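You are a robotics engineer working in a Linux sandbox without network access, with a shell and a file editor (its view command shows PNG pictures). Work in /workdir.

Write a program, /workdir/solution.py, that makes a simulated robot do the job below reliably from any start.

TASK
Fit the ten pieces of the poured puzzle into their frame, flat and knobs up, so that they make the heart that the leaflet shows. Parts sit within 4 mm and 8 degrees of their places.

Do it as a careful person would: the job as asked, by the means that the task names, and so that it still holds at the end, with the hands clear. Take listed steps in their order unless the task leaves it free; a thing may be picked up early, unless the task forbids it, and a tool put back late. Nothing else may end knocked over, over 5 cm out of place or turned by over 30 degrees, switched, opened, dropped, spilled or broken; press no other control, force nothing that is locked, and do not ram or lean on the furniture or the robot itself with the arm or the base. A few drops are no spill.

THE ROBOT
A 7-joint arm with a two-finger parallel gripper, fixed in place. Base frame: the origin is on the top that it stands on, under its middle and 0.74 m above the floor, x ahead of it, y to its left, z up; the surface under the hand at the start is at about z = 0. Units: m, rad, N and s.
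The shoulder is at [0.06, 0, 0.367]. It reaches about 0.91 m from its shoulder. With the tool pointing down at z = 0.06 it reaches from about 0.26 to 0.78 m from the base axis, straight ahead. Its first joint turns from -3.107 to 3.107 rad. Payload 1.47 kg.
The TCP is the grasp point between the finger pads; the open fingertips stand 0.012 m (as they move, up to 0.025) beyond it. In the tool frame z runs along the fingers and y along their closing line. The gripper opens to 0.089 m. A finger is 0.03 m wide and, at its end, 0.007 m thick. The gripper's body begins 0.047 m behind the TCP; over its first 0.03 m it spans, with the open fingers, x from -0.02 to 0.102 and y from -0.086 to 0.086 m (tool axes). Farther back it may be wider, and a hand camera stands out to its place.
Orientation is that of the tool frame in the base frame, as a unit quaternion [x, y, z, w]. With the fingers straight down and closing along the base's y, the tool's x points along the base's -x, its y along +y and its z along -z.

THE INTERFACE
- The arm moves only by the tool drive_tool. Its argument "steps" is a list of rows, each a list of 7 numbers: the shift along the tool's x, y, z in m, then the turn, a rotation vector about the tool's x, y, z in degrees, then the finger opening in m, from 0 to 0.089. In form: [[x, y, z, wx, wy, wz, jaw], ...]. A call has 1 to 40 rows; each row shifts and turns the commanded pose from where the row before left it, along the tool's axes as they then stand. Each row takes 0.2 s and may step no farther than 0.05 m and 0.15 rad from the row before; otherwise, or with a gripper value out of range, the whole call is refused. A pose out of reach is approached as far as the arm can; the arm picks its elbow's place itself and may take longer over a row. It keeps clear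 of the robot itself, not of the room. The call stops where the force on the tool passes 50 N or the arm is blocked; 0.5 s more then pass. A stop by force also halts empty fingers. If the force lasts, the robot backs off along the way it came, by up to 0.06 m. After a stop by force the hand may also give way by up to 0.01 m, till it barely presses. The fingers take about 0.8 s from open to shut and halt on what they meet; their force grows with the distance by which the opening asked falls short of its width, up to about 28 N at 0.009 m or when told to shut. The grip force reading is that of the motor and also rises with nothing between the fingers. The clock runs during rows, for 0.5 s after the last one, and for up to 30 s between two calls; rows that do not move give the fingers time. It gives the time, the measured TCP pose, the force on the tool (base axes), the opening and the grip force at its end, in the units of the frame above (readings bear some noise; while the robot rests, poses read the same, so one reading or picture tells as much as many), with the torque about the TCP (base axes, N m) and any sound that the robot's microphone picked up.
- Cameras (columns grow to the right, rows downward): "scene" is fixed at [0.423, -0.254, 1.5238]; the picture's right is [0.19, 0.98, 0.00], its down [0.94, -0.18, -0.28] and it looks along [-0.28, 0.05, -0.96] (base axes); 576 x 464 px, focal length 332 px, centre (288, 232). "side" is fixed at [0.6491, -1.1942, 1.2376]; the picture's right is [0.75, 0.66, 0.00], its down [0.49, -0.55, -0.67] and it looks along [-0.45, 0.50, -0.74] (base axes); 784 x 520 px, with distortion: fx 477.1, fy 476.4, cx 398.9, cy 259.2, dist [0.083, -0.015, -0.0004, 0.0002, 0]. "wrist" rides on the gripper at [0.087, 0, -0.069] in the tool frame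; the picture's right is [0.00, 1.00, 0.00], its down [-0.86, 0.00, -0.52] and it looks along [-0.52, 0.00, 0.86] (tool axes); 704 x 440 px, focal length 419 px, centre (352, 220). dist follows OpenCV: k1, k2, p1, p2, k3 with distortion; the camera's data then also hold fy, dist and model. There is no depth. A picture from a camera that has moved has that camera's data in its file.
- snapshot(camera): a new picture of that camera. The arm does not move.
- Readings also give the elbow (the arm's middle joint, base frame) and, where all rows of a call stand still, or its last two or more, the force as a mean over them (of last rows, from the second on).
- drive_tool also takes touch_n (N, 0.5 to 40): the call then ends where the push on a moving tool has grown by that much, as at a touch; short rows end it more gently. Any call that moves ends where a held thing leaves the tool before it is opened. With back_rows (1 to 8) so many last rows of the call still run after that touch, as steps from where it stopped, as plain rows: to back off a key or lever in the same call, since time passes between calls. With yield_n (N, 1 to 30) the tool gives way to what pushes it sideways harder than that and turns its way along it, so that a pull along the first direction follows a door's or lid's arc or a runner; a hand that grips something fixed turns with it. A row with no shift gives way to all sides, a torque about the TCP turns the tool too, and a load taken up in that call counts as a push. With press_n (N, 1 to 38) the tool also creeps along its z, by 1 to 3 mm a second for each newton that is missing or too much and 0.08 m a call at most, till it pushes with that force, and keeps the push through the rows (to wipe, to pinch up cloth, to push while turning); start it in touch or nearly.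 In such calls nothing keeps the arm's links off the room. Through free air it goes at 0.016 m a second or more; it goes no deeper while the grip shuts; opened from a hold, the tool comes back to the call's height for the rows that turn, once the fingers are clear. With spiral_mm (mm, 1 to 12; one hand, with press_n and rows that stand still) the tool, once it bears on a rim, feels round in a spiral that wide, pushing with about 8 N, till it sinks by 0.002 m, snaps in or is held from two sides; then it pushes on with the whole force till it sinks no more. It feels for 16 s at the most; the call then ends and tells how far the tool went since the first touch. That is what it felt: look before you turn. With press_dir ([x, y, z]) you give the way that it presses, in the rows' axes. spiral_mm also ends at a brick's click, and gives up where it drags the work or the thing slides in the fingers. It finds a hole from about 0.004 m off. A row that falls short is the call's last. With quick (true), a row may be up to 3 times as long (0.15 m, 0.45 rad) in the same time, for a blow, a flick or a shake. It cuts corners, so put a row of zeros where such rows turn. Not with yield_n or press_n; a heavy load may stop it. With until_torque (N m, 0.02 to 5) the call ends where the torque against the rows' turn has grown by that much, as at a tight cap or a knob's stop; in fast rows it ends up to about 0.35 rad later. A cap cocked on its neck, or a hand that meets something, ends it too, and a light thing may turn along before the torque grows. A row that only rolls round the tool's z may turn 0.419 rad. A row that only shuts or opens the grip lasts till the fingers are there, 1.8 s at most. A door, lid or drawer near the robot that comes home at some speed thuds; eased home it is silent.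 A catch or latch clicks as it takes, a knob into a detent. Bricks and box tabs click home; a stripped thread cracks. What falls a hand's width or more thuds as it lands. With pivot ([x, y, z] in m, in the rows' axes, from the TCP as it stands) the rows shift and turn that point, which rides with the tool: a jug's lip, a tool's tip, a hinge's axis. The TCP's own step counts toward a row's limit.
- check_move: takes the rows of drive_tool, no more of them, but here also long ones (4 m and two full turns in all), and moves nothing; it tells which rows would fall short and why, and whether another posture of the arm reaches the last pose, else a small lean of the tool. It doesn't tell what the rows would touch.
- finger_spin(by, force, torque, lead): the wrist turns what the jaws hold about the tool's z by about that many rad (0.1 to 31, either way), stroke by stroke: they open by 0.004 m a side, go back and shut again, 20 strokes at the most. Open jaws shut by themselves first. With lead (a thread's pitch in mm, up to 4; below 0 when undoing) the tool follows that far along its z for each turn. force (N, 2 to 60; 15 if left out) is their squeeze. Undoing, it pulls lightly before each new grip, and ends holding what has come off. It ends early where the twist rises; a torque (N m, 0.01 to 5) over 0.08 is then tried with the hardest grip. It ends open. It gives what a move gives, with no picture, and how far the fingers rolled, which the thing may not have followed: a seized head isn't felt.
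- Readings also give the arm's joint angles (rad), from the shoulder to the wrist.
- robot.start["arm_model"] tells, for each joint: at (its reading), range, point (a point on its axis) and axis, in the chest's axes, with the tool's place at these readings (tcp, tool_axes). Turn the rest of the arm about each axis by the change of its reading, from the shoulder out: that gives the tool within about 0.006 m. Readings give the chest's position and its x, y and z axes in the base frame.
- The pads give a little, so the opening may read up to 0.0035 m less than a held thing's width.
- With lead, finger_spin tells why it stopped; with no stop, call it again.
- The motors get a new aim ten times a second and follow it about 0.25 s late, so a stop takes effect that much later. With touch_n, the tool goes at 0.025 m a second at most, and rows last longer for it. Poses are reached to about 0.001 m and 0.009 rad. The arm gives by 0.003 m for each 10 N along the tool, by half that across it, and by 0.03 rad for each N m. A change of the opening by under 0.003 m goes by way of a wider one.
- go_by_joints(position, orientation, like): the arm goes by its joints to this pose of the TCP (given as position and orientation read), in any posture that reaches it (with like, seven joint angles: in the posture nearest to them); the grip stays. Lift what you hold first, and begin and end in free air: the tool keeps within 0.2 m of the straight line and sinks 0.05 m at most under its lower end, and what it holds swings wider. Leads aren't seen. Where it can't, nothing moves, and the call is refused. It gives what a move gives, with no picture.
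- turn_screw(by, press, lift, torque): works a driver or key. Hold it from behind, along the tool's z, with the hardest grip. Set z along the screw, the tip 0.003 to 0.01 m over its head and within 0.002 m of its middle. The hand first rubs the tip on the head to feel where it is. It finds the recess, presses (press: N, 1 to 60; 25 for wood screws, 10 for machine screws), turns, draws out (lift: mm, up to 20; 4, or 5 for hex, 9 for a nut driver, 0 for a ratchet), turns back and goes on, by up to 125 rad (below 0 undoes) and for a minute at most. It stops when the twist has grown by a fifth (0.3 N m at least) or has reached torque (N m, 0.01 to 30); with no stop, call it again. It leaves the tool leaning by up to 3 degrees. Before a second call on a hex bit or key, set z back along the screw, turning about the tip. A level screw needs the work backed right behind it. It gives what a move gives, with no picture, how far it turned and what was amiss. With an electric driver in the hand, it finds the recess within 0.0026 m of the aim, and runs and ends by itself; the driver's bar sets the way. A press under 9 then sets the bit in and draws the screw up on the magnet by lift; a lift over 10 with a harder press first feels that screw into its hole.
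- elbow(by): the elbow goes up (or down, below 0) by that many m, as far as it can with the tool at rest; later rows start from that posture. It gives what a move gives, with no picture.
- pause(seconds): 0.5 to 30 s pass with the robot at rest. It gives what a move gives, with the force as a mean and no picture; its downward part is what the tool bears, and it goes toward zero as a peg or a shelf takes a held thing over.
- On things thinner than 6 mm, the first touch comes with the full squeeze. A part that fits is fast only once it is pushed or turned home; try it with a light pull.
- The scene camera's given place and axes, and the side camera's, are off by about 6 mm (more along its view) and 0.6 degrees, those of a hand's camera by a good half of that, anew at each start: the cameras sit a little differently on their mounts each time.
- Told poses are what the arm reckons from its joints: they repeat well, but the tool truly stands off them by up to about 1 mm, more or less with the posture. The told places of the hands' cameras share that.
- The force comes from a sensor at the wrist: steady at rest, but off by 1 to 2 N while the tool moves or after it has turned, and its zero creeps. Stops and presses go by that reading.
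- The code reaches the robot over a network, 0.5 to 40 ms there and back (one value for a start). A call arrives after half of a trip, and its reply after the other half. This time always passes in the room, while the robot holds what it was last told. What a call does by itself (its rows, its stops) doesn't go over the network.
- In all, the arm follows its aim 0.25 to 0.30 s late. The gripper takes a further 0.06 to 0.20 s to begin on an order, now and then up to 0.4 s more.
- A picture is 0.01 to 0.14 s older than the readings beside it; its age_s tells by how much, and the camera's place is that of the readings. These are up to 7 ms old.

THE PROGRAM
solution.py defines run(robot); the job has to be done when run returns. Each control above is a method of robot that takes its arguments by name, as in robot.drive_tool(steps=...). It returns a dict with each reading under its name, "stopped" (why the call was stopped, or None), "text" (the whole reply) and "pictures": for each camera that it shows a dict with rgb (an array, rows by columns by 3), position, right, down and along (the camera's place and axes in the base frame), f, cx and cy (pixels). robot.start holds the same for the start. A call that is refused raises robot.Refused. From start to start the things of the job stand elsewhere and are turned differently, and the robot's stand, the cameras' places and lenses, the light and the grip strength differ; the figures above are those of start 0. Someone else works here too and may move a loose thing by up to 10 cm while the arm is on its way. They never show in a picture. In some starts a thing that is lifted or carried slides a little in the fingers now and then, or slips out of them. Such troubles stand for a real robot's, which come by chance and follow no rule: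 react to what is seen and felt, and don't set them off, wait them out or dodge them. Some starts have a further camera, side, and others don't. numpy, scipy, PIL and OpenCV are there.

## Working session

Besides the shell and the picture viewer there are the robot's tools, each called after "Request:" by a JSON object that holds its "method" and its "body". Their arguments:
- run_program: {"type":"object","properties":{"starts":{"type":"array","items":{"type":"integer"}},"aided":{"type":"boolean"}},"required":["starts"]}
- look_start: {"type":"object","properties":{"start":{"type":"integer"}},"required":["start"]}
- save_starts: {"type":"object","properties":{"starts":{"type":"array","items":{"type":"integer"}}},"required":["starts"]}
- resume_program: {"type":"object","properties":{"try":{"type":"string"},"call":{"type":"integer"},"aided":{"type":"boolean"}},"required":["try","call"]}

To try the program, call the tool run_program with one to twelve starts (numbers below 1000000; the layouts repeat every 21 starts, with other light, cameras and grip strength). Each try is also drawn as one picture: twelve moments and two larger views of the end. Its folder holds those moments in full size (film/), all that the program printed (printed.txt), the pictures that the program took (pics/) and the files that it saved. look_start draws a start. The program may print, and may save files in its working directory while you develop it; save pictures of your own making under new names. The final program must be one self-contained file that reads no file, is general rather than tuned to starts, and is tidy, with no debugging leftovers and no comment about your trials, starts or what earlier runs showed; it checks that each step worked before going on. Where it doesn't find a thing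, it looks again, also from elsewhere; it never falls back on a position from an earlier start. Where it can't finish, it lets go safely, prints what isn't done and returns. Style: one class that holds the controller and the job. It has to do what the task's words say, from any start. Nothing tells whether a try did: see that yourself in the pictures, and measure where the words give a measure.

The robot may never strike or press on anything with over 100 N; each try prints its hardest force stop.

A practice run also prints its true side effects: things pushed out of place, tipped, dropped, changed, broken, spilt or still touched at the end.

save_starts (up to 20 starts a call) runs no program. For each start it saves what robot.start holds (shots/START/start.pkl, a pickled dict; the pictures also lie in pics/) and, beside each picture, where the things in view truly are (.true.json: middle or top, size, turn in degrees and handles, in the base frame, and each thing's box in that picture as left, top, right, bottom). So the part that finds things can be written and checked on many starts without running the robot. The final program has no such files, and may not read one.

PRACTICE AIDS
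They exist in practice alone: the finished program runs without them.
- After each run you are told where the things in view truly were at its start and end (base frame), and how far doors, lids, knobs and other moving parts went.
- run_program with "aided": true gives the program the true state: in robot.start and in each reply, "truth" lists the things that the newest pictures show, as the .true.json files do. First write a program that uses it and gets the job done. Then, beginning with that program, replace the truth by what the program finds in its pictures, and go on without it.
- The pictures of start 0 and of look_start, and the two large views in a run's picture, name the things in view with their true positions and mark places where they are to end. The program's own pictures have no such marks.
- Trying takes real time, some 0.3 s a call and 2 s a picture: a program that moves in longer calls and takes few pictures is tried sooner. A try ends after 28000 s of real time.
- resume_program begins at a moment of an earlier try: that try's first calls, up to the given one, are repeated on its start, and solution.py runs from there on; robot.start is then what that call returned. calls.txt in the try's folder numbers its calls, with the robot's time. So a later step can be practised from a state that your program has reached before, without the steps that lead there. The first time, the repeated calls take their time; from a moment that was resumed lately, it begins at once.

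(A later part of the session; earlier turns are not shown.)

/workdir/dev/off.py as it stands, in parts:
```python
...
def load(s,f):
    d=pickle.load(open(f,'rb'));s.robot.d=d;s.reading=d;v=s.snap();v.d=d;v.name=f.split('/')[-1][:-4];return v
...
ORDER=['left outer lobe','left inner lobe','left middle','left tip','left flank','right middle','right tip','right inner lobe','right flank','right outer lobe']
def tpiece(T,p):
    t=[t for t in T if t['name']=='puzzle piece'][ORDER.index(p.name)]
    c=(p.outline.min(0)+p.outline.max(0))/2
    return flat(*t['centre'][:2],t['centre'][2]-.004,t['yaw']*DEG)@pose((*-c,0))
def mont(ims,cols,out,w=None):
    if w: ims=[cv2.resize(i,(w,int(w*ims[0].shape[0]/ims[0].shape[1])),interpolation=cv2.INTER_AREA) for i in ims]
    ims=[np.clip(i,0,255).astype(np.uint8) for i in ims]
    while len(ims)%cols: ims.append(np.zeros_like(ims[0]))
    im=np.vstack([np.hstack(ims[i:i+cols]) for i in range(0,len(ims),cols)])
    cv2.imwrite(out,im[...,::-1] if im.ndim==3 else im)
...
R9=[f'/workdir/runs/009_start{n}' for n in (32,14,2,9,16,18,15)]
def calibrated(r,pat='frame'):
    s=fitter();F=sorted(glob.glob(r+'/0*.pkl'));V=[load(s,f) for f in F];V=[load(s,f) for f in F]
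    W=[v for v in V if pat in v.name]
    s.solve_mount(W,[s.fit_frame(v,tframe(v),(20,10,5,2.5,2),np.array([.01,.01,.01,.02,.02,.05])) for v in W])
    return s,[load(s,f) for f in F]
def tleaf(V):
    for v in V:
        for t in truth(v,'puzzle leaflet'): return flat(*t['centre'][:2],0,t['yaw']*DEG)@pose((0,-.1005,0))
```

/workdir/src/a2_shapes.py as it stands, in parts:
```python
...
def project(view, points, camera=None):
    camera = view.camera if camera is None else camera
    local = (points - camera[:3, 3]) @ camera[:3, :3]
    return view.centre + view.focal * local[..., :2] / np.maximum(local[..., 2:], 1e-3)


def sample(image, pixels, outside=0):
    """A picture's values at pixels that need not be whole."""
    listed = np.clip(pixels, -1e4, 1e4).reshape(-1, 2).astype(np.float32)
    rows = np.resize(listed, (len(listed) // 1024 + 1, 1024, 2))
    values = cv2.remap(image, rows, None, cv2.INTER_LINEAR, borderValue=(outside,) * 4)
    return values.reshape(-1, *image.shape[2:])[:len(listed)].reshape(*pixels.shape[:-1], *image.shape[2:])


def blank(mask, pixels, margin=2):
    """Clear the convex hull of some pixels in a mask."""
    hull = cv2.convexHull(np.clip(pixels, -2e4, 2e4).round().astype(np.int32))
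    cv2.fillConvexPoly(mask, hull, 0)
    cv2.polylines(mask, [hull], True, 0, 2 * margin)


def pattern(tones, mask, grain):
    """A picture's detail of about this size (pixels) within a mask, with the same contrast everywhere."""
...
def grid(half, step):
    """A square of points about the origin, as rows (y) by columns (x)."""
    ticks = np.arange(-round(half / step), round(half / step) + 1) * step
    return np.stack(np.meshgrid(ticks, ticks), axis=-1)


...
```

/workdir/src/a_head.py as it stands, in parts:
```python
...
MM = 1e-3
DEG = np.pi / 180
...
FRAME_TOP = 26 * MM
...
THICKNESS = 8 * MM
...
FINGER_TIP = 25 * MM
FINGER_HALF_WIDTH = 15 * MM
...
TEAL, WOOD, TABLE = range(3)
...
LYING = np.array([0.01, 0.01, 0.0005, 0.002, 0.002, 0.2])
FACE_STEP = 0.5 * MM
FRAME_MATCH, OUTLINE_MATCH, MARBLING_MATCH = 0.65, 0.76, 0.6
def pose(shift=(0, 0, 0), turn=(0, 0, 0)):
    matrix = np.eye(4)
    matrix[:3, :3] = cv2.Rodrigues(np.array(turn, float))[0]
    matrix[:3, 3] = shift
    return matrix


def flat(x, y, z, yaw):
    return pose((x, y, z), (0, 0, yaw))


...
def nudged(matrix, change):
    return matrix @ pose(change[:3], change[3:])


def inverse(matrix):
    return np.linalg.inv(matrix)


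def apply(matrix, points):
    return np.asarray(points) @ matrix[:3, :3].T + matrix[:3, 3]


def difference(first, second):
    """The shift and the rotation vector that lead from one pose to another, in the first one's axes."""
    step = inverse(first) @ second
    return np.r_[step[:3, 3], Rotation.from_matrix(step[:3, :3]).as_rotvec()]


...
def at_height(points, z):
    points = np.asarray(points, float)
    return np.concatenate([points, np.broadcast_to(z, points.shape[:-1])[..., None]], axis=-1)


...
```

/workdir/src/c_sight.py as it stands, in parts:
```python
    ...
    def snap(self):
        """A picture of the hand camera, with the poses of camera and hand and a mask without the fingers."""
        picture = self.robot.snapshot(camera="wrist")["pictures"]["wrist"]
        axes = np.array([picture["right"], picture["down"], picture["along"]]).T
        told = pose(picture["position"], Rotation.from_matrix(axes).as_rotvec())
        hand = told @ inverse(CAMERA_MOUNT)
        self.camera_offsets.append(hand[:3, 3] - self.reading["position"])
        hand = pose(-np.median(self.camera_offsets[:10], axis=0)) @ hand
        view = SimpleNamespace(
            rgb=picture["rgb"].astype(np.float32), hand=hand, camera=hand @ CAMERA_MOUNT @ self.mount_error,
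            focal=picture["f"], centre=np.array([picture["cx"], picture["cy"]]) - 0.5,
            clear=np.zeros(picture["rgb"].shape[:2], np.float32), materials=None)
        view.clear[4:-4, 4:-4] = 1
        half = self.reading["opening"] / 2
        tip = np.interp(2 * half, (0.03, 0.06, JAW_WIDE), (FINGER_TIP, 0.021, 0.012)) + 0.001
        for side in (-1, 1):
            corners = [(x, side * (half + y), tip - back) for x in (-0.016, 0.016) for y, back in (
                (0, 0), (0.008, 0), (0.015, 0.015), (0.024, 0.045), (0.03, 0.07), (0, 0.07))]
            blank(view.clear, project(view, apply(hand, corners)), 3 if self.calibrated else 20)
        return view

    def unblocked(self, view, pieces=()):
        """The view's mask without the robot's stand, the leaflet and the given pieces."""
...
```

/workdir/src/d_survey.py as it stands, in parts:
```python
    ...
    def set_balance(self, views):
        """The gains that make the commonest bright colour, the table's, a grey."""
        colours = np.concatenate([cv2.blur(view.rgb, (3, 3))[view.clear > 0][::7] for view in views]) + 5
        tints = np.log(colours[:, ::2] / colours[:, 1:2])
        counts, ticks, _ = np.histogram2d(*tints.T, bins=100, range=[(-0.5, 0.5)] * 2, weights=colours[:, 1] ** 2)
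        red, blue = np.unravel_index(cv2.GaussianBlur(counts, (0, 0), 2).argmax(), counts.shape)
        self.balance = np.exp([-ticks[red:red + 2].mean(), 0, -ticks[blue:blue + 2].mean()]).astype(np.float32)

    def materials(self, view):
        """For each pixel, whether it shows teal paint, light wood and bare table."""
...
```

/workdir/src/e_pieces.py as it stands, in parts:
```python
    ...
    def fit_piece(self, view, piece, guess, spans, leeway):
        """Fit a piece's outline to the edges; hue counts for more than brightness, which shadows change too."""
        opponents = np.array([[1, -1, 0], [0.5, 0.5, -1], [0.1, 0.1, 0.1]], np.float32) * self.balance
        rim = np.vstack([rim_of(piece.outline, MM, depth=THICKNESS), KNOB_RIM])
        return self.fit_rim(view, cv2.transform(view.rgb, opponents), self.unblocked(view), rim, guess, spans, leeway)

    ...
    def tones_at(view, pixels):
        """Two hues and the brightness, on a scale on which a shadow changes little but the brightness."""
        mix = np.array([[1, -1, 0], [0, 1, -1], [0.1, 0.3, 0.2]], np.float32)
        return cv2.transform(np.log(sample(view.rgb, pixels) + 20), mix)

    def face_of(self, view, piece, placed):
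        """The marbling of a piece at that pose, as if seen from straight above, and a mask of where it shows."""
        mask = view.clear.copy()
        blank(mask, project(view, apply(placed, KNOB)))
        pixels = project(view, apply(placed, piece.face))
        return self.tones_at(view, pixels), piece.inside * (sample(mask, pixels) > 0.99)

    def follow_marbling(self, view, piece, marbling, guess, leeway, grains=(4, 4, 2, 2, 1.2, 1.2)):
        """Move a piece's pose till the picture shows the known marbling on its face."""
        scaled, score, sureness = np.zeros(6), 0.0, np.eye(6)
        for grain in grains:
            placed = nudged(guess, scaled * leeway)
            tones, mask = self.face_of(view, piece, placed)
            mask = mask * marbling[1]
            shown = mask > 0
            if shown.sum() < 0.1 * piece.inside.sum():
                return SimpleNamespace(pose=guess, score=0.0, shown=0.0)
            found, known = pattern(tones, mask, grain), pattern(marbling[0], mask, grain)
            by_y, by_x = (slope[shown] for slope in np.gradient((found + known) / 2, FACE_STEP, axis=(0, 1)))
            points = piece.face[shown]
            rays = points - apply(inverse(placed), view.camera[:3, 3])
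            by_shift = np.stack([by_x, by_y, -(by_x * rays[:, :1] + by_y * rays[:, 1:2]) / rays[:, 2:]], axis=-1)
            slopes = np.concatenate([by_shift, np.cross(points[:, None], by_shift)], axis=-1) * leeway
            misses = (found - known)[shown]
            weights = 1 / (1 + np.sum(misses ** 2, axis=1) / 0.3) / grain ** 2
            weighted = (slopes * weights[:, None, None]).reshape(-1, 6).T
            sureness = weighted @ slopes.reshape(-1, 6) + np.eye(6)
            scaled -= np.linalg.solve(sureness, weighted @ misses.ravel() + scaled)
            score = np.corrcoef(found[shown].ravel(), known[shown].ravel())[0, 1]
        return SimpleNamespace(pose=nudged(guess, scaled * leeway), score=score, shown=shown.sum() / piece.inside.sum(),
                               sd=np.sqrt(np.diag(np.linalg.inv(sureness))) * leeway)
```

View /workdir/v/m1.png

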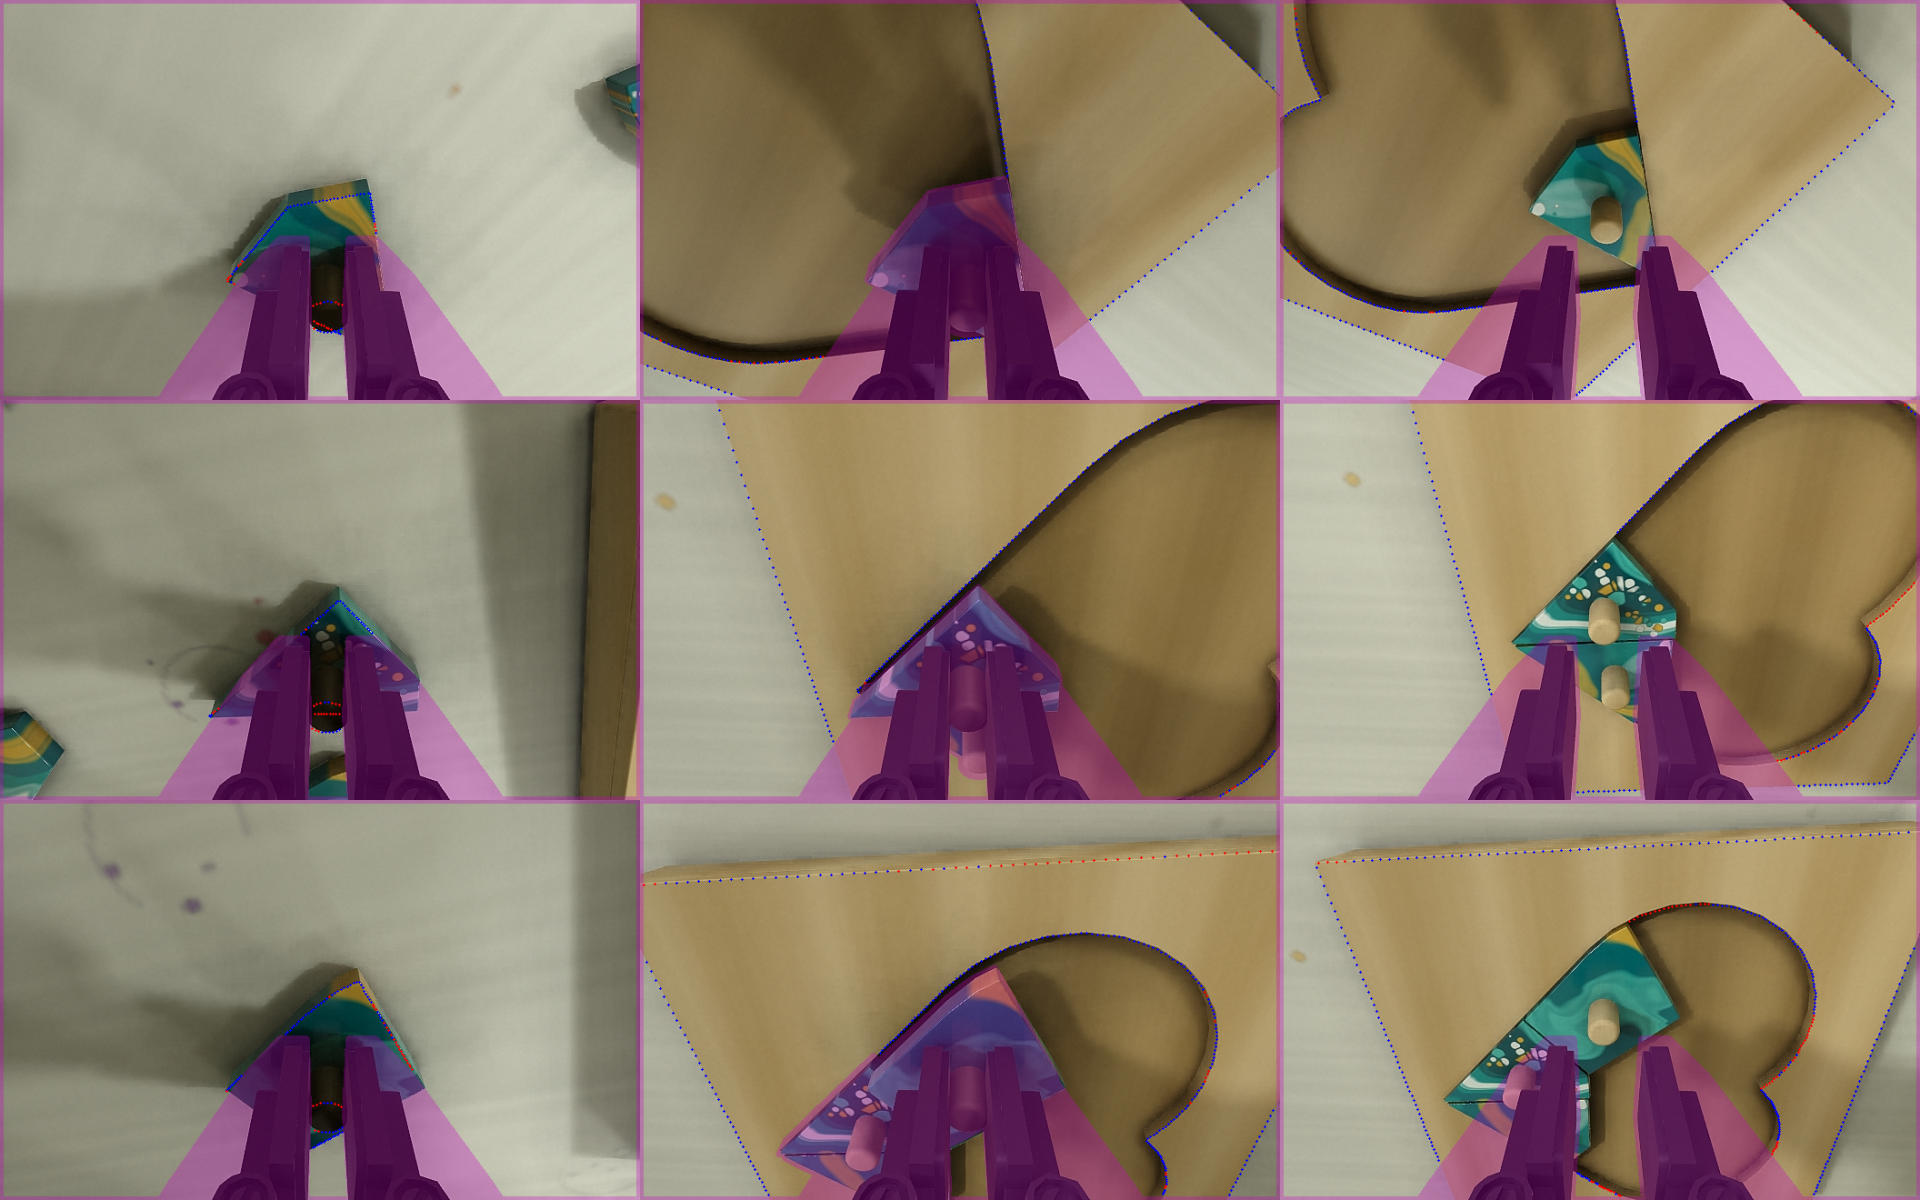

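```bash
cd /workdir && cat > t2.py <<'E'
exec(open('dev/off.py').read())
s,V=calibrated('runs/005_start13',pat='_f')
W=[load(s,f) for f in sorted(glob.glob('runs/006_start13/0*.pkl'))]
s2,V2=calibrated(R9[1])
ims=[]
for v in (W[4],W[0],W[6],V[0],V2[14]):
    g=np.stack(np.meshgrid(np.arange(-80,80,.2),np.arange(35,-45,-.2)),-1)*MM
    P=np.dstack([np.full(g.shape[:2],.015),g]);im=sample(v.rgb,project(v,apply(v.hand,P)));im=255*(im/255)**.5
    im[25::50]=im[25::50]*.5+(127,0,0);im[:,::50]=im[:,::50]*.5+(127,0,0);ims.append(im);print(v.d['opening'])
mont(ims,2,'v/m1.png')
E
python3 t2.py
```

```text
0.012
0.0296
0.0195
0.0889
0.0888
```

View /workdir/v/m1.png

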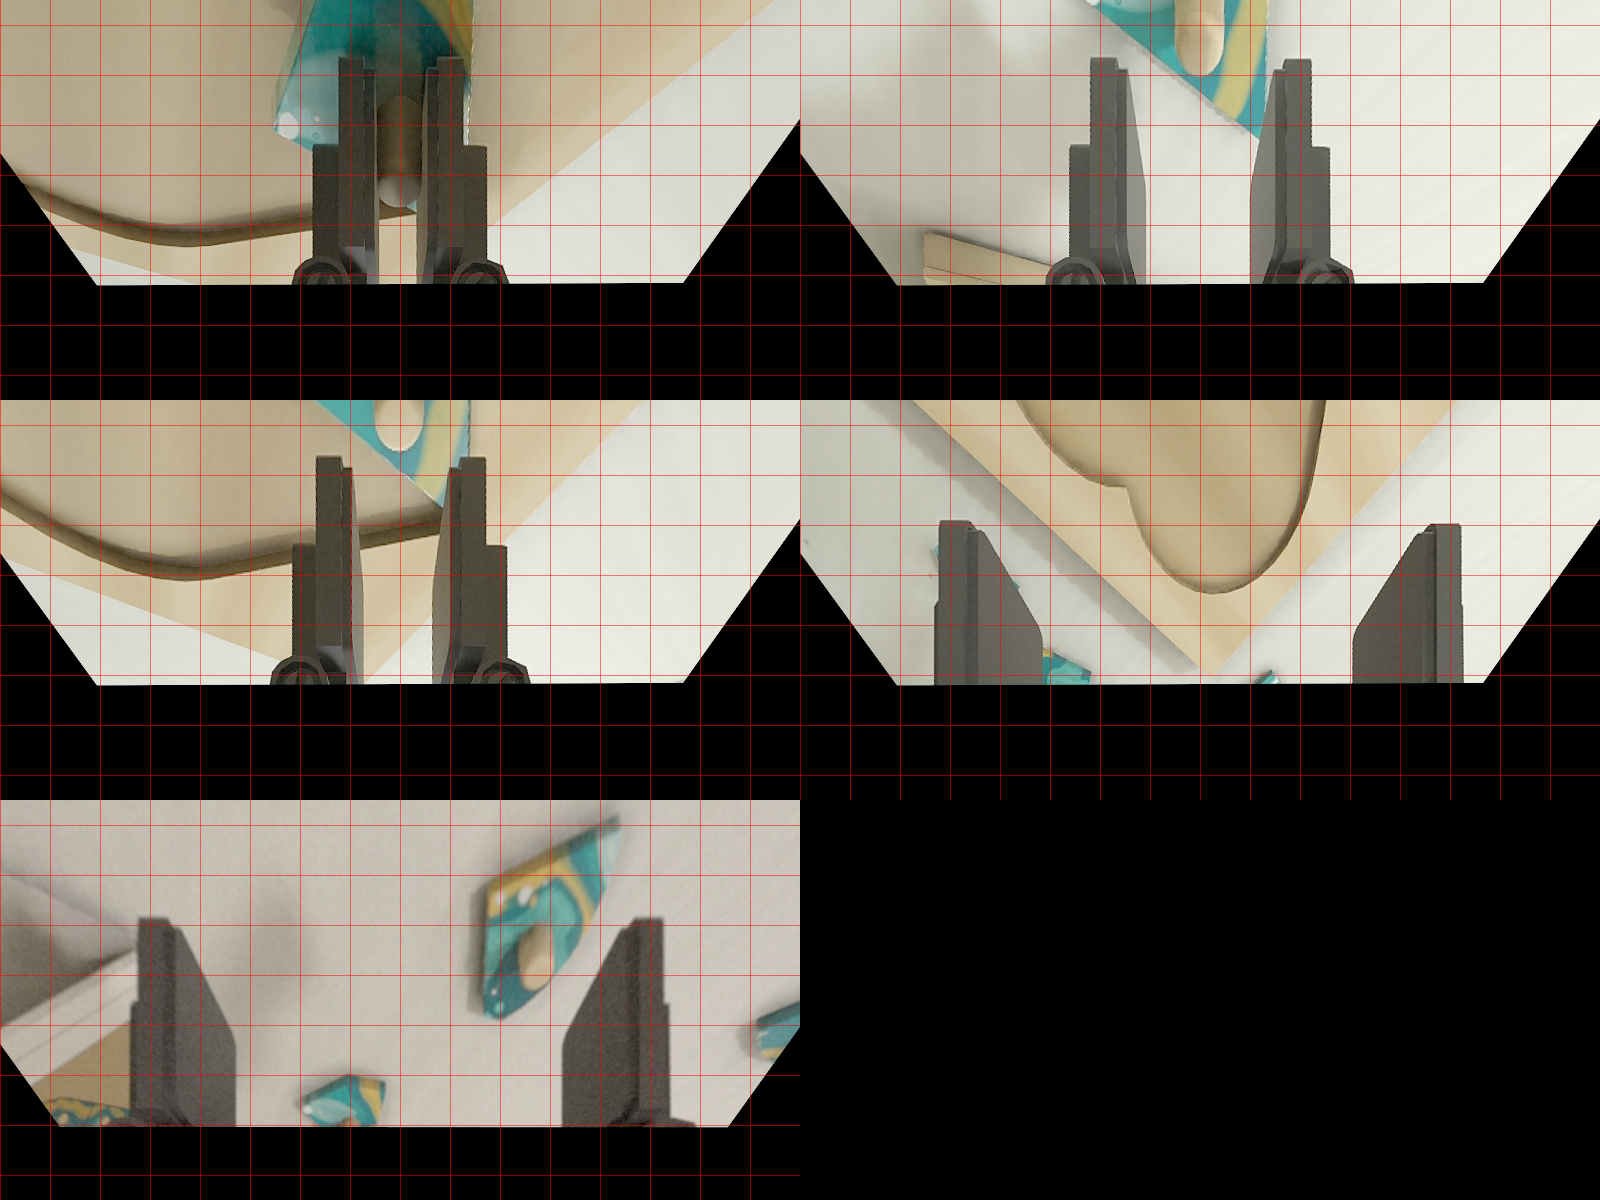

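```bash
cd /workdir && python3 - <<'E'
s=open('src/c_sight.py').read()
a=s.index("        tip = np.interp");b=s.index("        return view")
s=s[:a]+'''        for side, (thickness, end) in product((-1, 1), ((0.007, FINGER_TIP), (0.012, 0.007), (0.016, -0.015))):
            corners = product((-FINGER_HALF_WIDTH, FINGER_HALF_WIDTH), (side * half, side * (half + thickness)), (end, -0.04))
            blank(view.clear, project(view, apply(hand, list(corners))), 3 if self.calibrated else 20)
'''+s[b:]
open('src/c_sight.py','w').write(s)

s=open('src/e_pieces.py').read()
a=s.index("    def follow_marbling")
s=s[:a]+'''    def compare_marbling(self, view, piece, marbling, placed, grain):
        """How well the picture shows the marbling on a piece at that pose, and the normal equations for a better pose."""
        tones, mask = self.face_of(view, piece, placed)
        mask = mask * marbling[1]
        shown = mask > 0
        if shown.sum() < 0.1 * piece.inside.sum():
            return 0.0, np.zeros((6, 6)), np.zeros(6)
        found, known = pattern(tones, mask, grain), pattern(marbling[0], mask, grain)
        by_y, by_x = (slope[shown] for slope in np.gradient((found + known) / 2, FACE_STEP, axis=(0, 1)))
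        points = piece.face[shown]
        rays = points - apply(inverse(placed), view.camera[:3, 3])
        by_shift = np.stack([by_x, by_y, -(by_x * rays[:, :1] + by_y * rays[:, 1:2]) / rays[:, 2:]], axis=-1)
        slopes = np.concatenate([by_shift, np.cross(points[:, None], by_shift)], axis=-1)
        misses = (found - known)[shown]
        weights = 1 / (1 + np.sum(misses ** 2, axis=1) / 0.3) / grain ** 2
        weighted = (slopes * weights[:, None, None]).reshape(-1, 6).T
        likeness = np.corrcoef(found[shown].ravel(), known[shown].ravel())[0, 1]
        return np.nan_to_num(likeness), weighted @ slopes.reshape(-1, 6), weighted @ misses.ravel()

    def follow_marbling(self, views, piece, marbling, guess, leeway, grains=(4, 4, 4, 2, 2, 1.2, 1.2)):
        """Move a piece's pose till the pictures show the marbling on its face, from coarse detail to fine."""
        scaled = np.zeros(6)
        for grain in grains:
            placed = nudged(guess, scaled * leeway)
            scores, squares, pulls = zip(*(self.compare_marbling(view, piece, marbling, placed, grain) for view in views))
            scaled -= np.linalg.solve(sum(squares) * np.outer(leeway, leeway) + np.eye(6), sum(pulls) * leeway + scaled)
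        return SimpleNamespace(pose=nudged(guess, scaled * leeway), score=np.mean(scores))

    def search_marbling(self, view, piece, middle, radius):
        """The best fit of a piece's marbling around a point, at any turn, on the table or on the frame."""
        step, size = 3 * FACE_STEP, 71
        known = pattern(*piece.marbling, 3) * piece.marbling[1][..., None]
        stamps = {}
        for yaw in np.arange(0, 360, 8) * DEG:
            local = grid(size // 2 * step, step) @ flat(0, 0, 0, yaw)[:2, :2]
            stamps[yaw] = sample(known, (local - piece.face[0, 0, :2]) / FACE_STEP)
        guesses = []
        for height in (THICKNESS, FRAME_TOP + 5 * MM, FRAME_TOP + 20 * MM):
            points = at_height(grid(radius + size // 2 * step, step) + middle[:2], height)
            pixels = project(view, points)
            teal = sample(self.materials(view), pixels)[..., TEAL]
            mask = sample(view.clear, pixels) * cv2.dilate(teal, np.ones((15, 15)))
            mask *= 1 - 0.95 * cv2.morphologyEx(sample(self.materials(view), pixels)[..., TABLE], cv2.MORPH_OPEN, np.ones((9, 9)))
            found = pattern(self.tones_at(view, pixels), mask, 1) * mask[..., None]
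            for yaw, stamp in stamps.items():
                _, match, _, (column, row) = cv2.minMaxLoc(cv2.matchTemplate(found, stamp, cv2.TM_CCORR))
                guesses.append((match, *points[row + size // 2, column + size // 2], yaw))
        fits = [self.follow_marbling([view], piece, piece.marbling, flat(*guess[1:]), TUMBLED) for guess in sorted(guesses)[-8:]]
        return max(fits, key=lambda fit: fit.score)

'''
open('src/e_pieces.py','w').write(s)
s=open('src/a_head.py').read()
s=s.replace('FACE_STEP =','TUMBLED = np.array([0.01, 0.01, 0.01, 0.3, 0.3, 0.3])\nFACE_STEP =')
open('src/a_head.py','w').write(s)
E
cat > t.py <<'E'
exec(open('dev/off.py').read())
rng=np.random.default_rng(0);out=[];ims=[]
for r in R9:
    s,V=calibrated(r);s.set_balance(V[:10]);s.leaflet=tleaf(V);own={}
    for v in V:
        if '_p' not in v.name: continue
        p=[p for p in s.pieces if p.name==ORDER[int(v.name[-1])]][0];T=tpiece(v.d['truth'],p)
        p.pose=s.fit_piece(v,p,T,(6,4,3,2),LYING).pose;p.marbling=s.face_of(v,p,p.pose);own[p.name]=v
    for v in V[5:]:
        m=s.unblocked(v)
        for p in s.pieces:
            if own[p.name] is v or sample(m,project(v,apply(p.pose,at_height(p.outline,0)))).min()<1: continue
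            d=np.linalg.norm(v.camera[:3,3]-p.pose[:3,3]);ang=np.arccos((v.camera[2,3]-.008)/d)/DEG
            if ang>45 or rng.random()>.5: continue
            f=s.follow_marbling([v],p,p.marbling,p.pose,LYING)
            t=time.time();g=s.search_marbling(v,p,p.pose[:3,3]+[*rng.uniform(-.07,.07,2),0],.13);t=time.time()-t
            far=max(s.pieces,key=lambda q:np.linalg.norm(q.pose[:3,3]-p.pose[:3,3])*rng.uniform(.7,1));w=s.search_marbling(v,far,p.pose[:3,3],.1)
            e=difference(p.pose,g.pose)*1e3
            out.append((ORDER.index(p.name),d,ang,f.score,g.score,w.score,np.linalg.norm(e[:2]),abs(e[5])))
            if f.score<.65 or abs(e[5])>100 or w.score>.45: print(r[-2:],v.name,np.array(out[-1]),ORDER.index(far.name),round(t,1))
out=np.array(out);print(len(out))
for k in range(10): print(k,np.percentile(out[out[:,0]==k,3],[0,25,50,100]))
print(np.percentile(out[:,5],[50,90,100]))
E
time python3 t.py
```

```text
14 008_s [ 4.    0.48 22.9   0.46  0.47  0.23  6.28 44.83] 9 1.9
14 017_p3 [ 4.    0.23 36.    0.63  0.63  0.21  1.21  1.09] 9 1.3
t2 009_s [ 4.    0.46 18.32  0.65  0.68  0.28  1.5  12.26] 0 1.7
t9 008_s [ 4.    0.49 26.5   0.58  0.6   0.2   3.26  1.95] 7 1.5
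16 007_s [ 4.    0.46 17.11  0.61  0.66  0.31  2.61  6.2 ] 0 1.6
18 007_s [4.   0.45 8.63 0.65 0.67 0.32 1.38 8.38] 9 1.8
18 008_s [ 4.    0.55 35.97  0.6   0.65  0.34  4.76 10.69] 9 1.6
53
0 [0.99 0.99 0.99 0.99]
1 [0.74 0.78 0.82 0.91]
2 [0.74 0.79 0.82 0.95]
3 [0.81 0.81 0.83 0.85]
4 [0.46 0.61 0.64 0.86]
5 [0.7  0.73 0.78 0.87]
6 [0.96 0.96 0.96 0.96]
7 [0.73 0.84 0.93 0.96]
8 [0.7  0.73 0.74 0.87]
9 [0.82 0.82 0.82 0.82]
[0.26 0.35 0.42]
real	2m35.137s
user	2m35.255s
sys	0m0.769s
```

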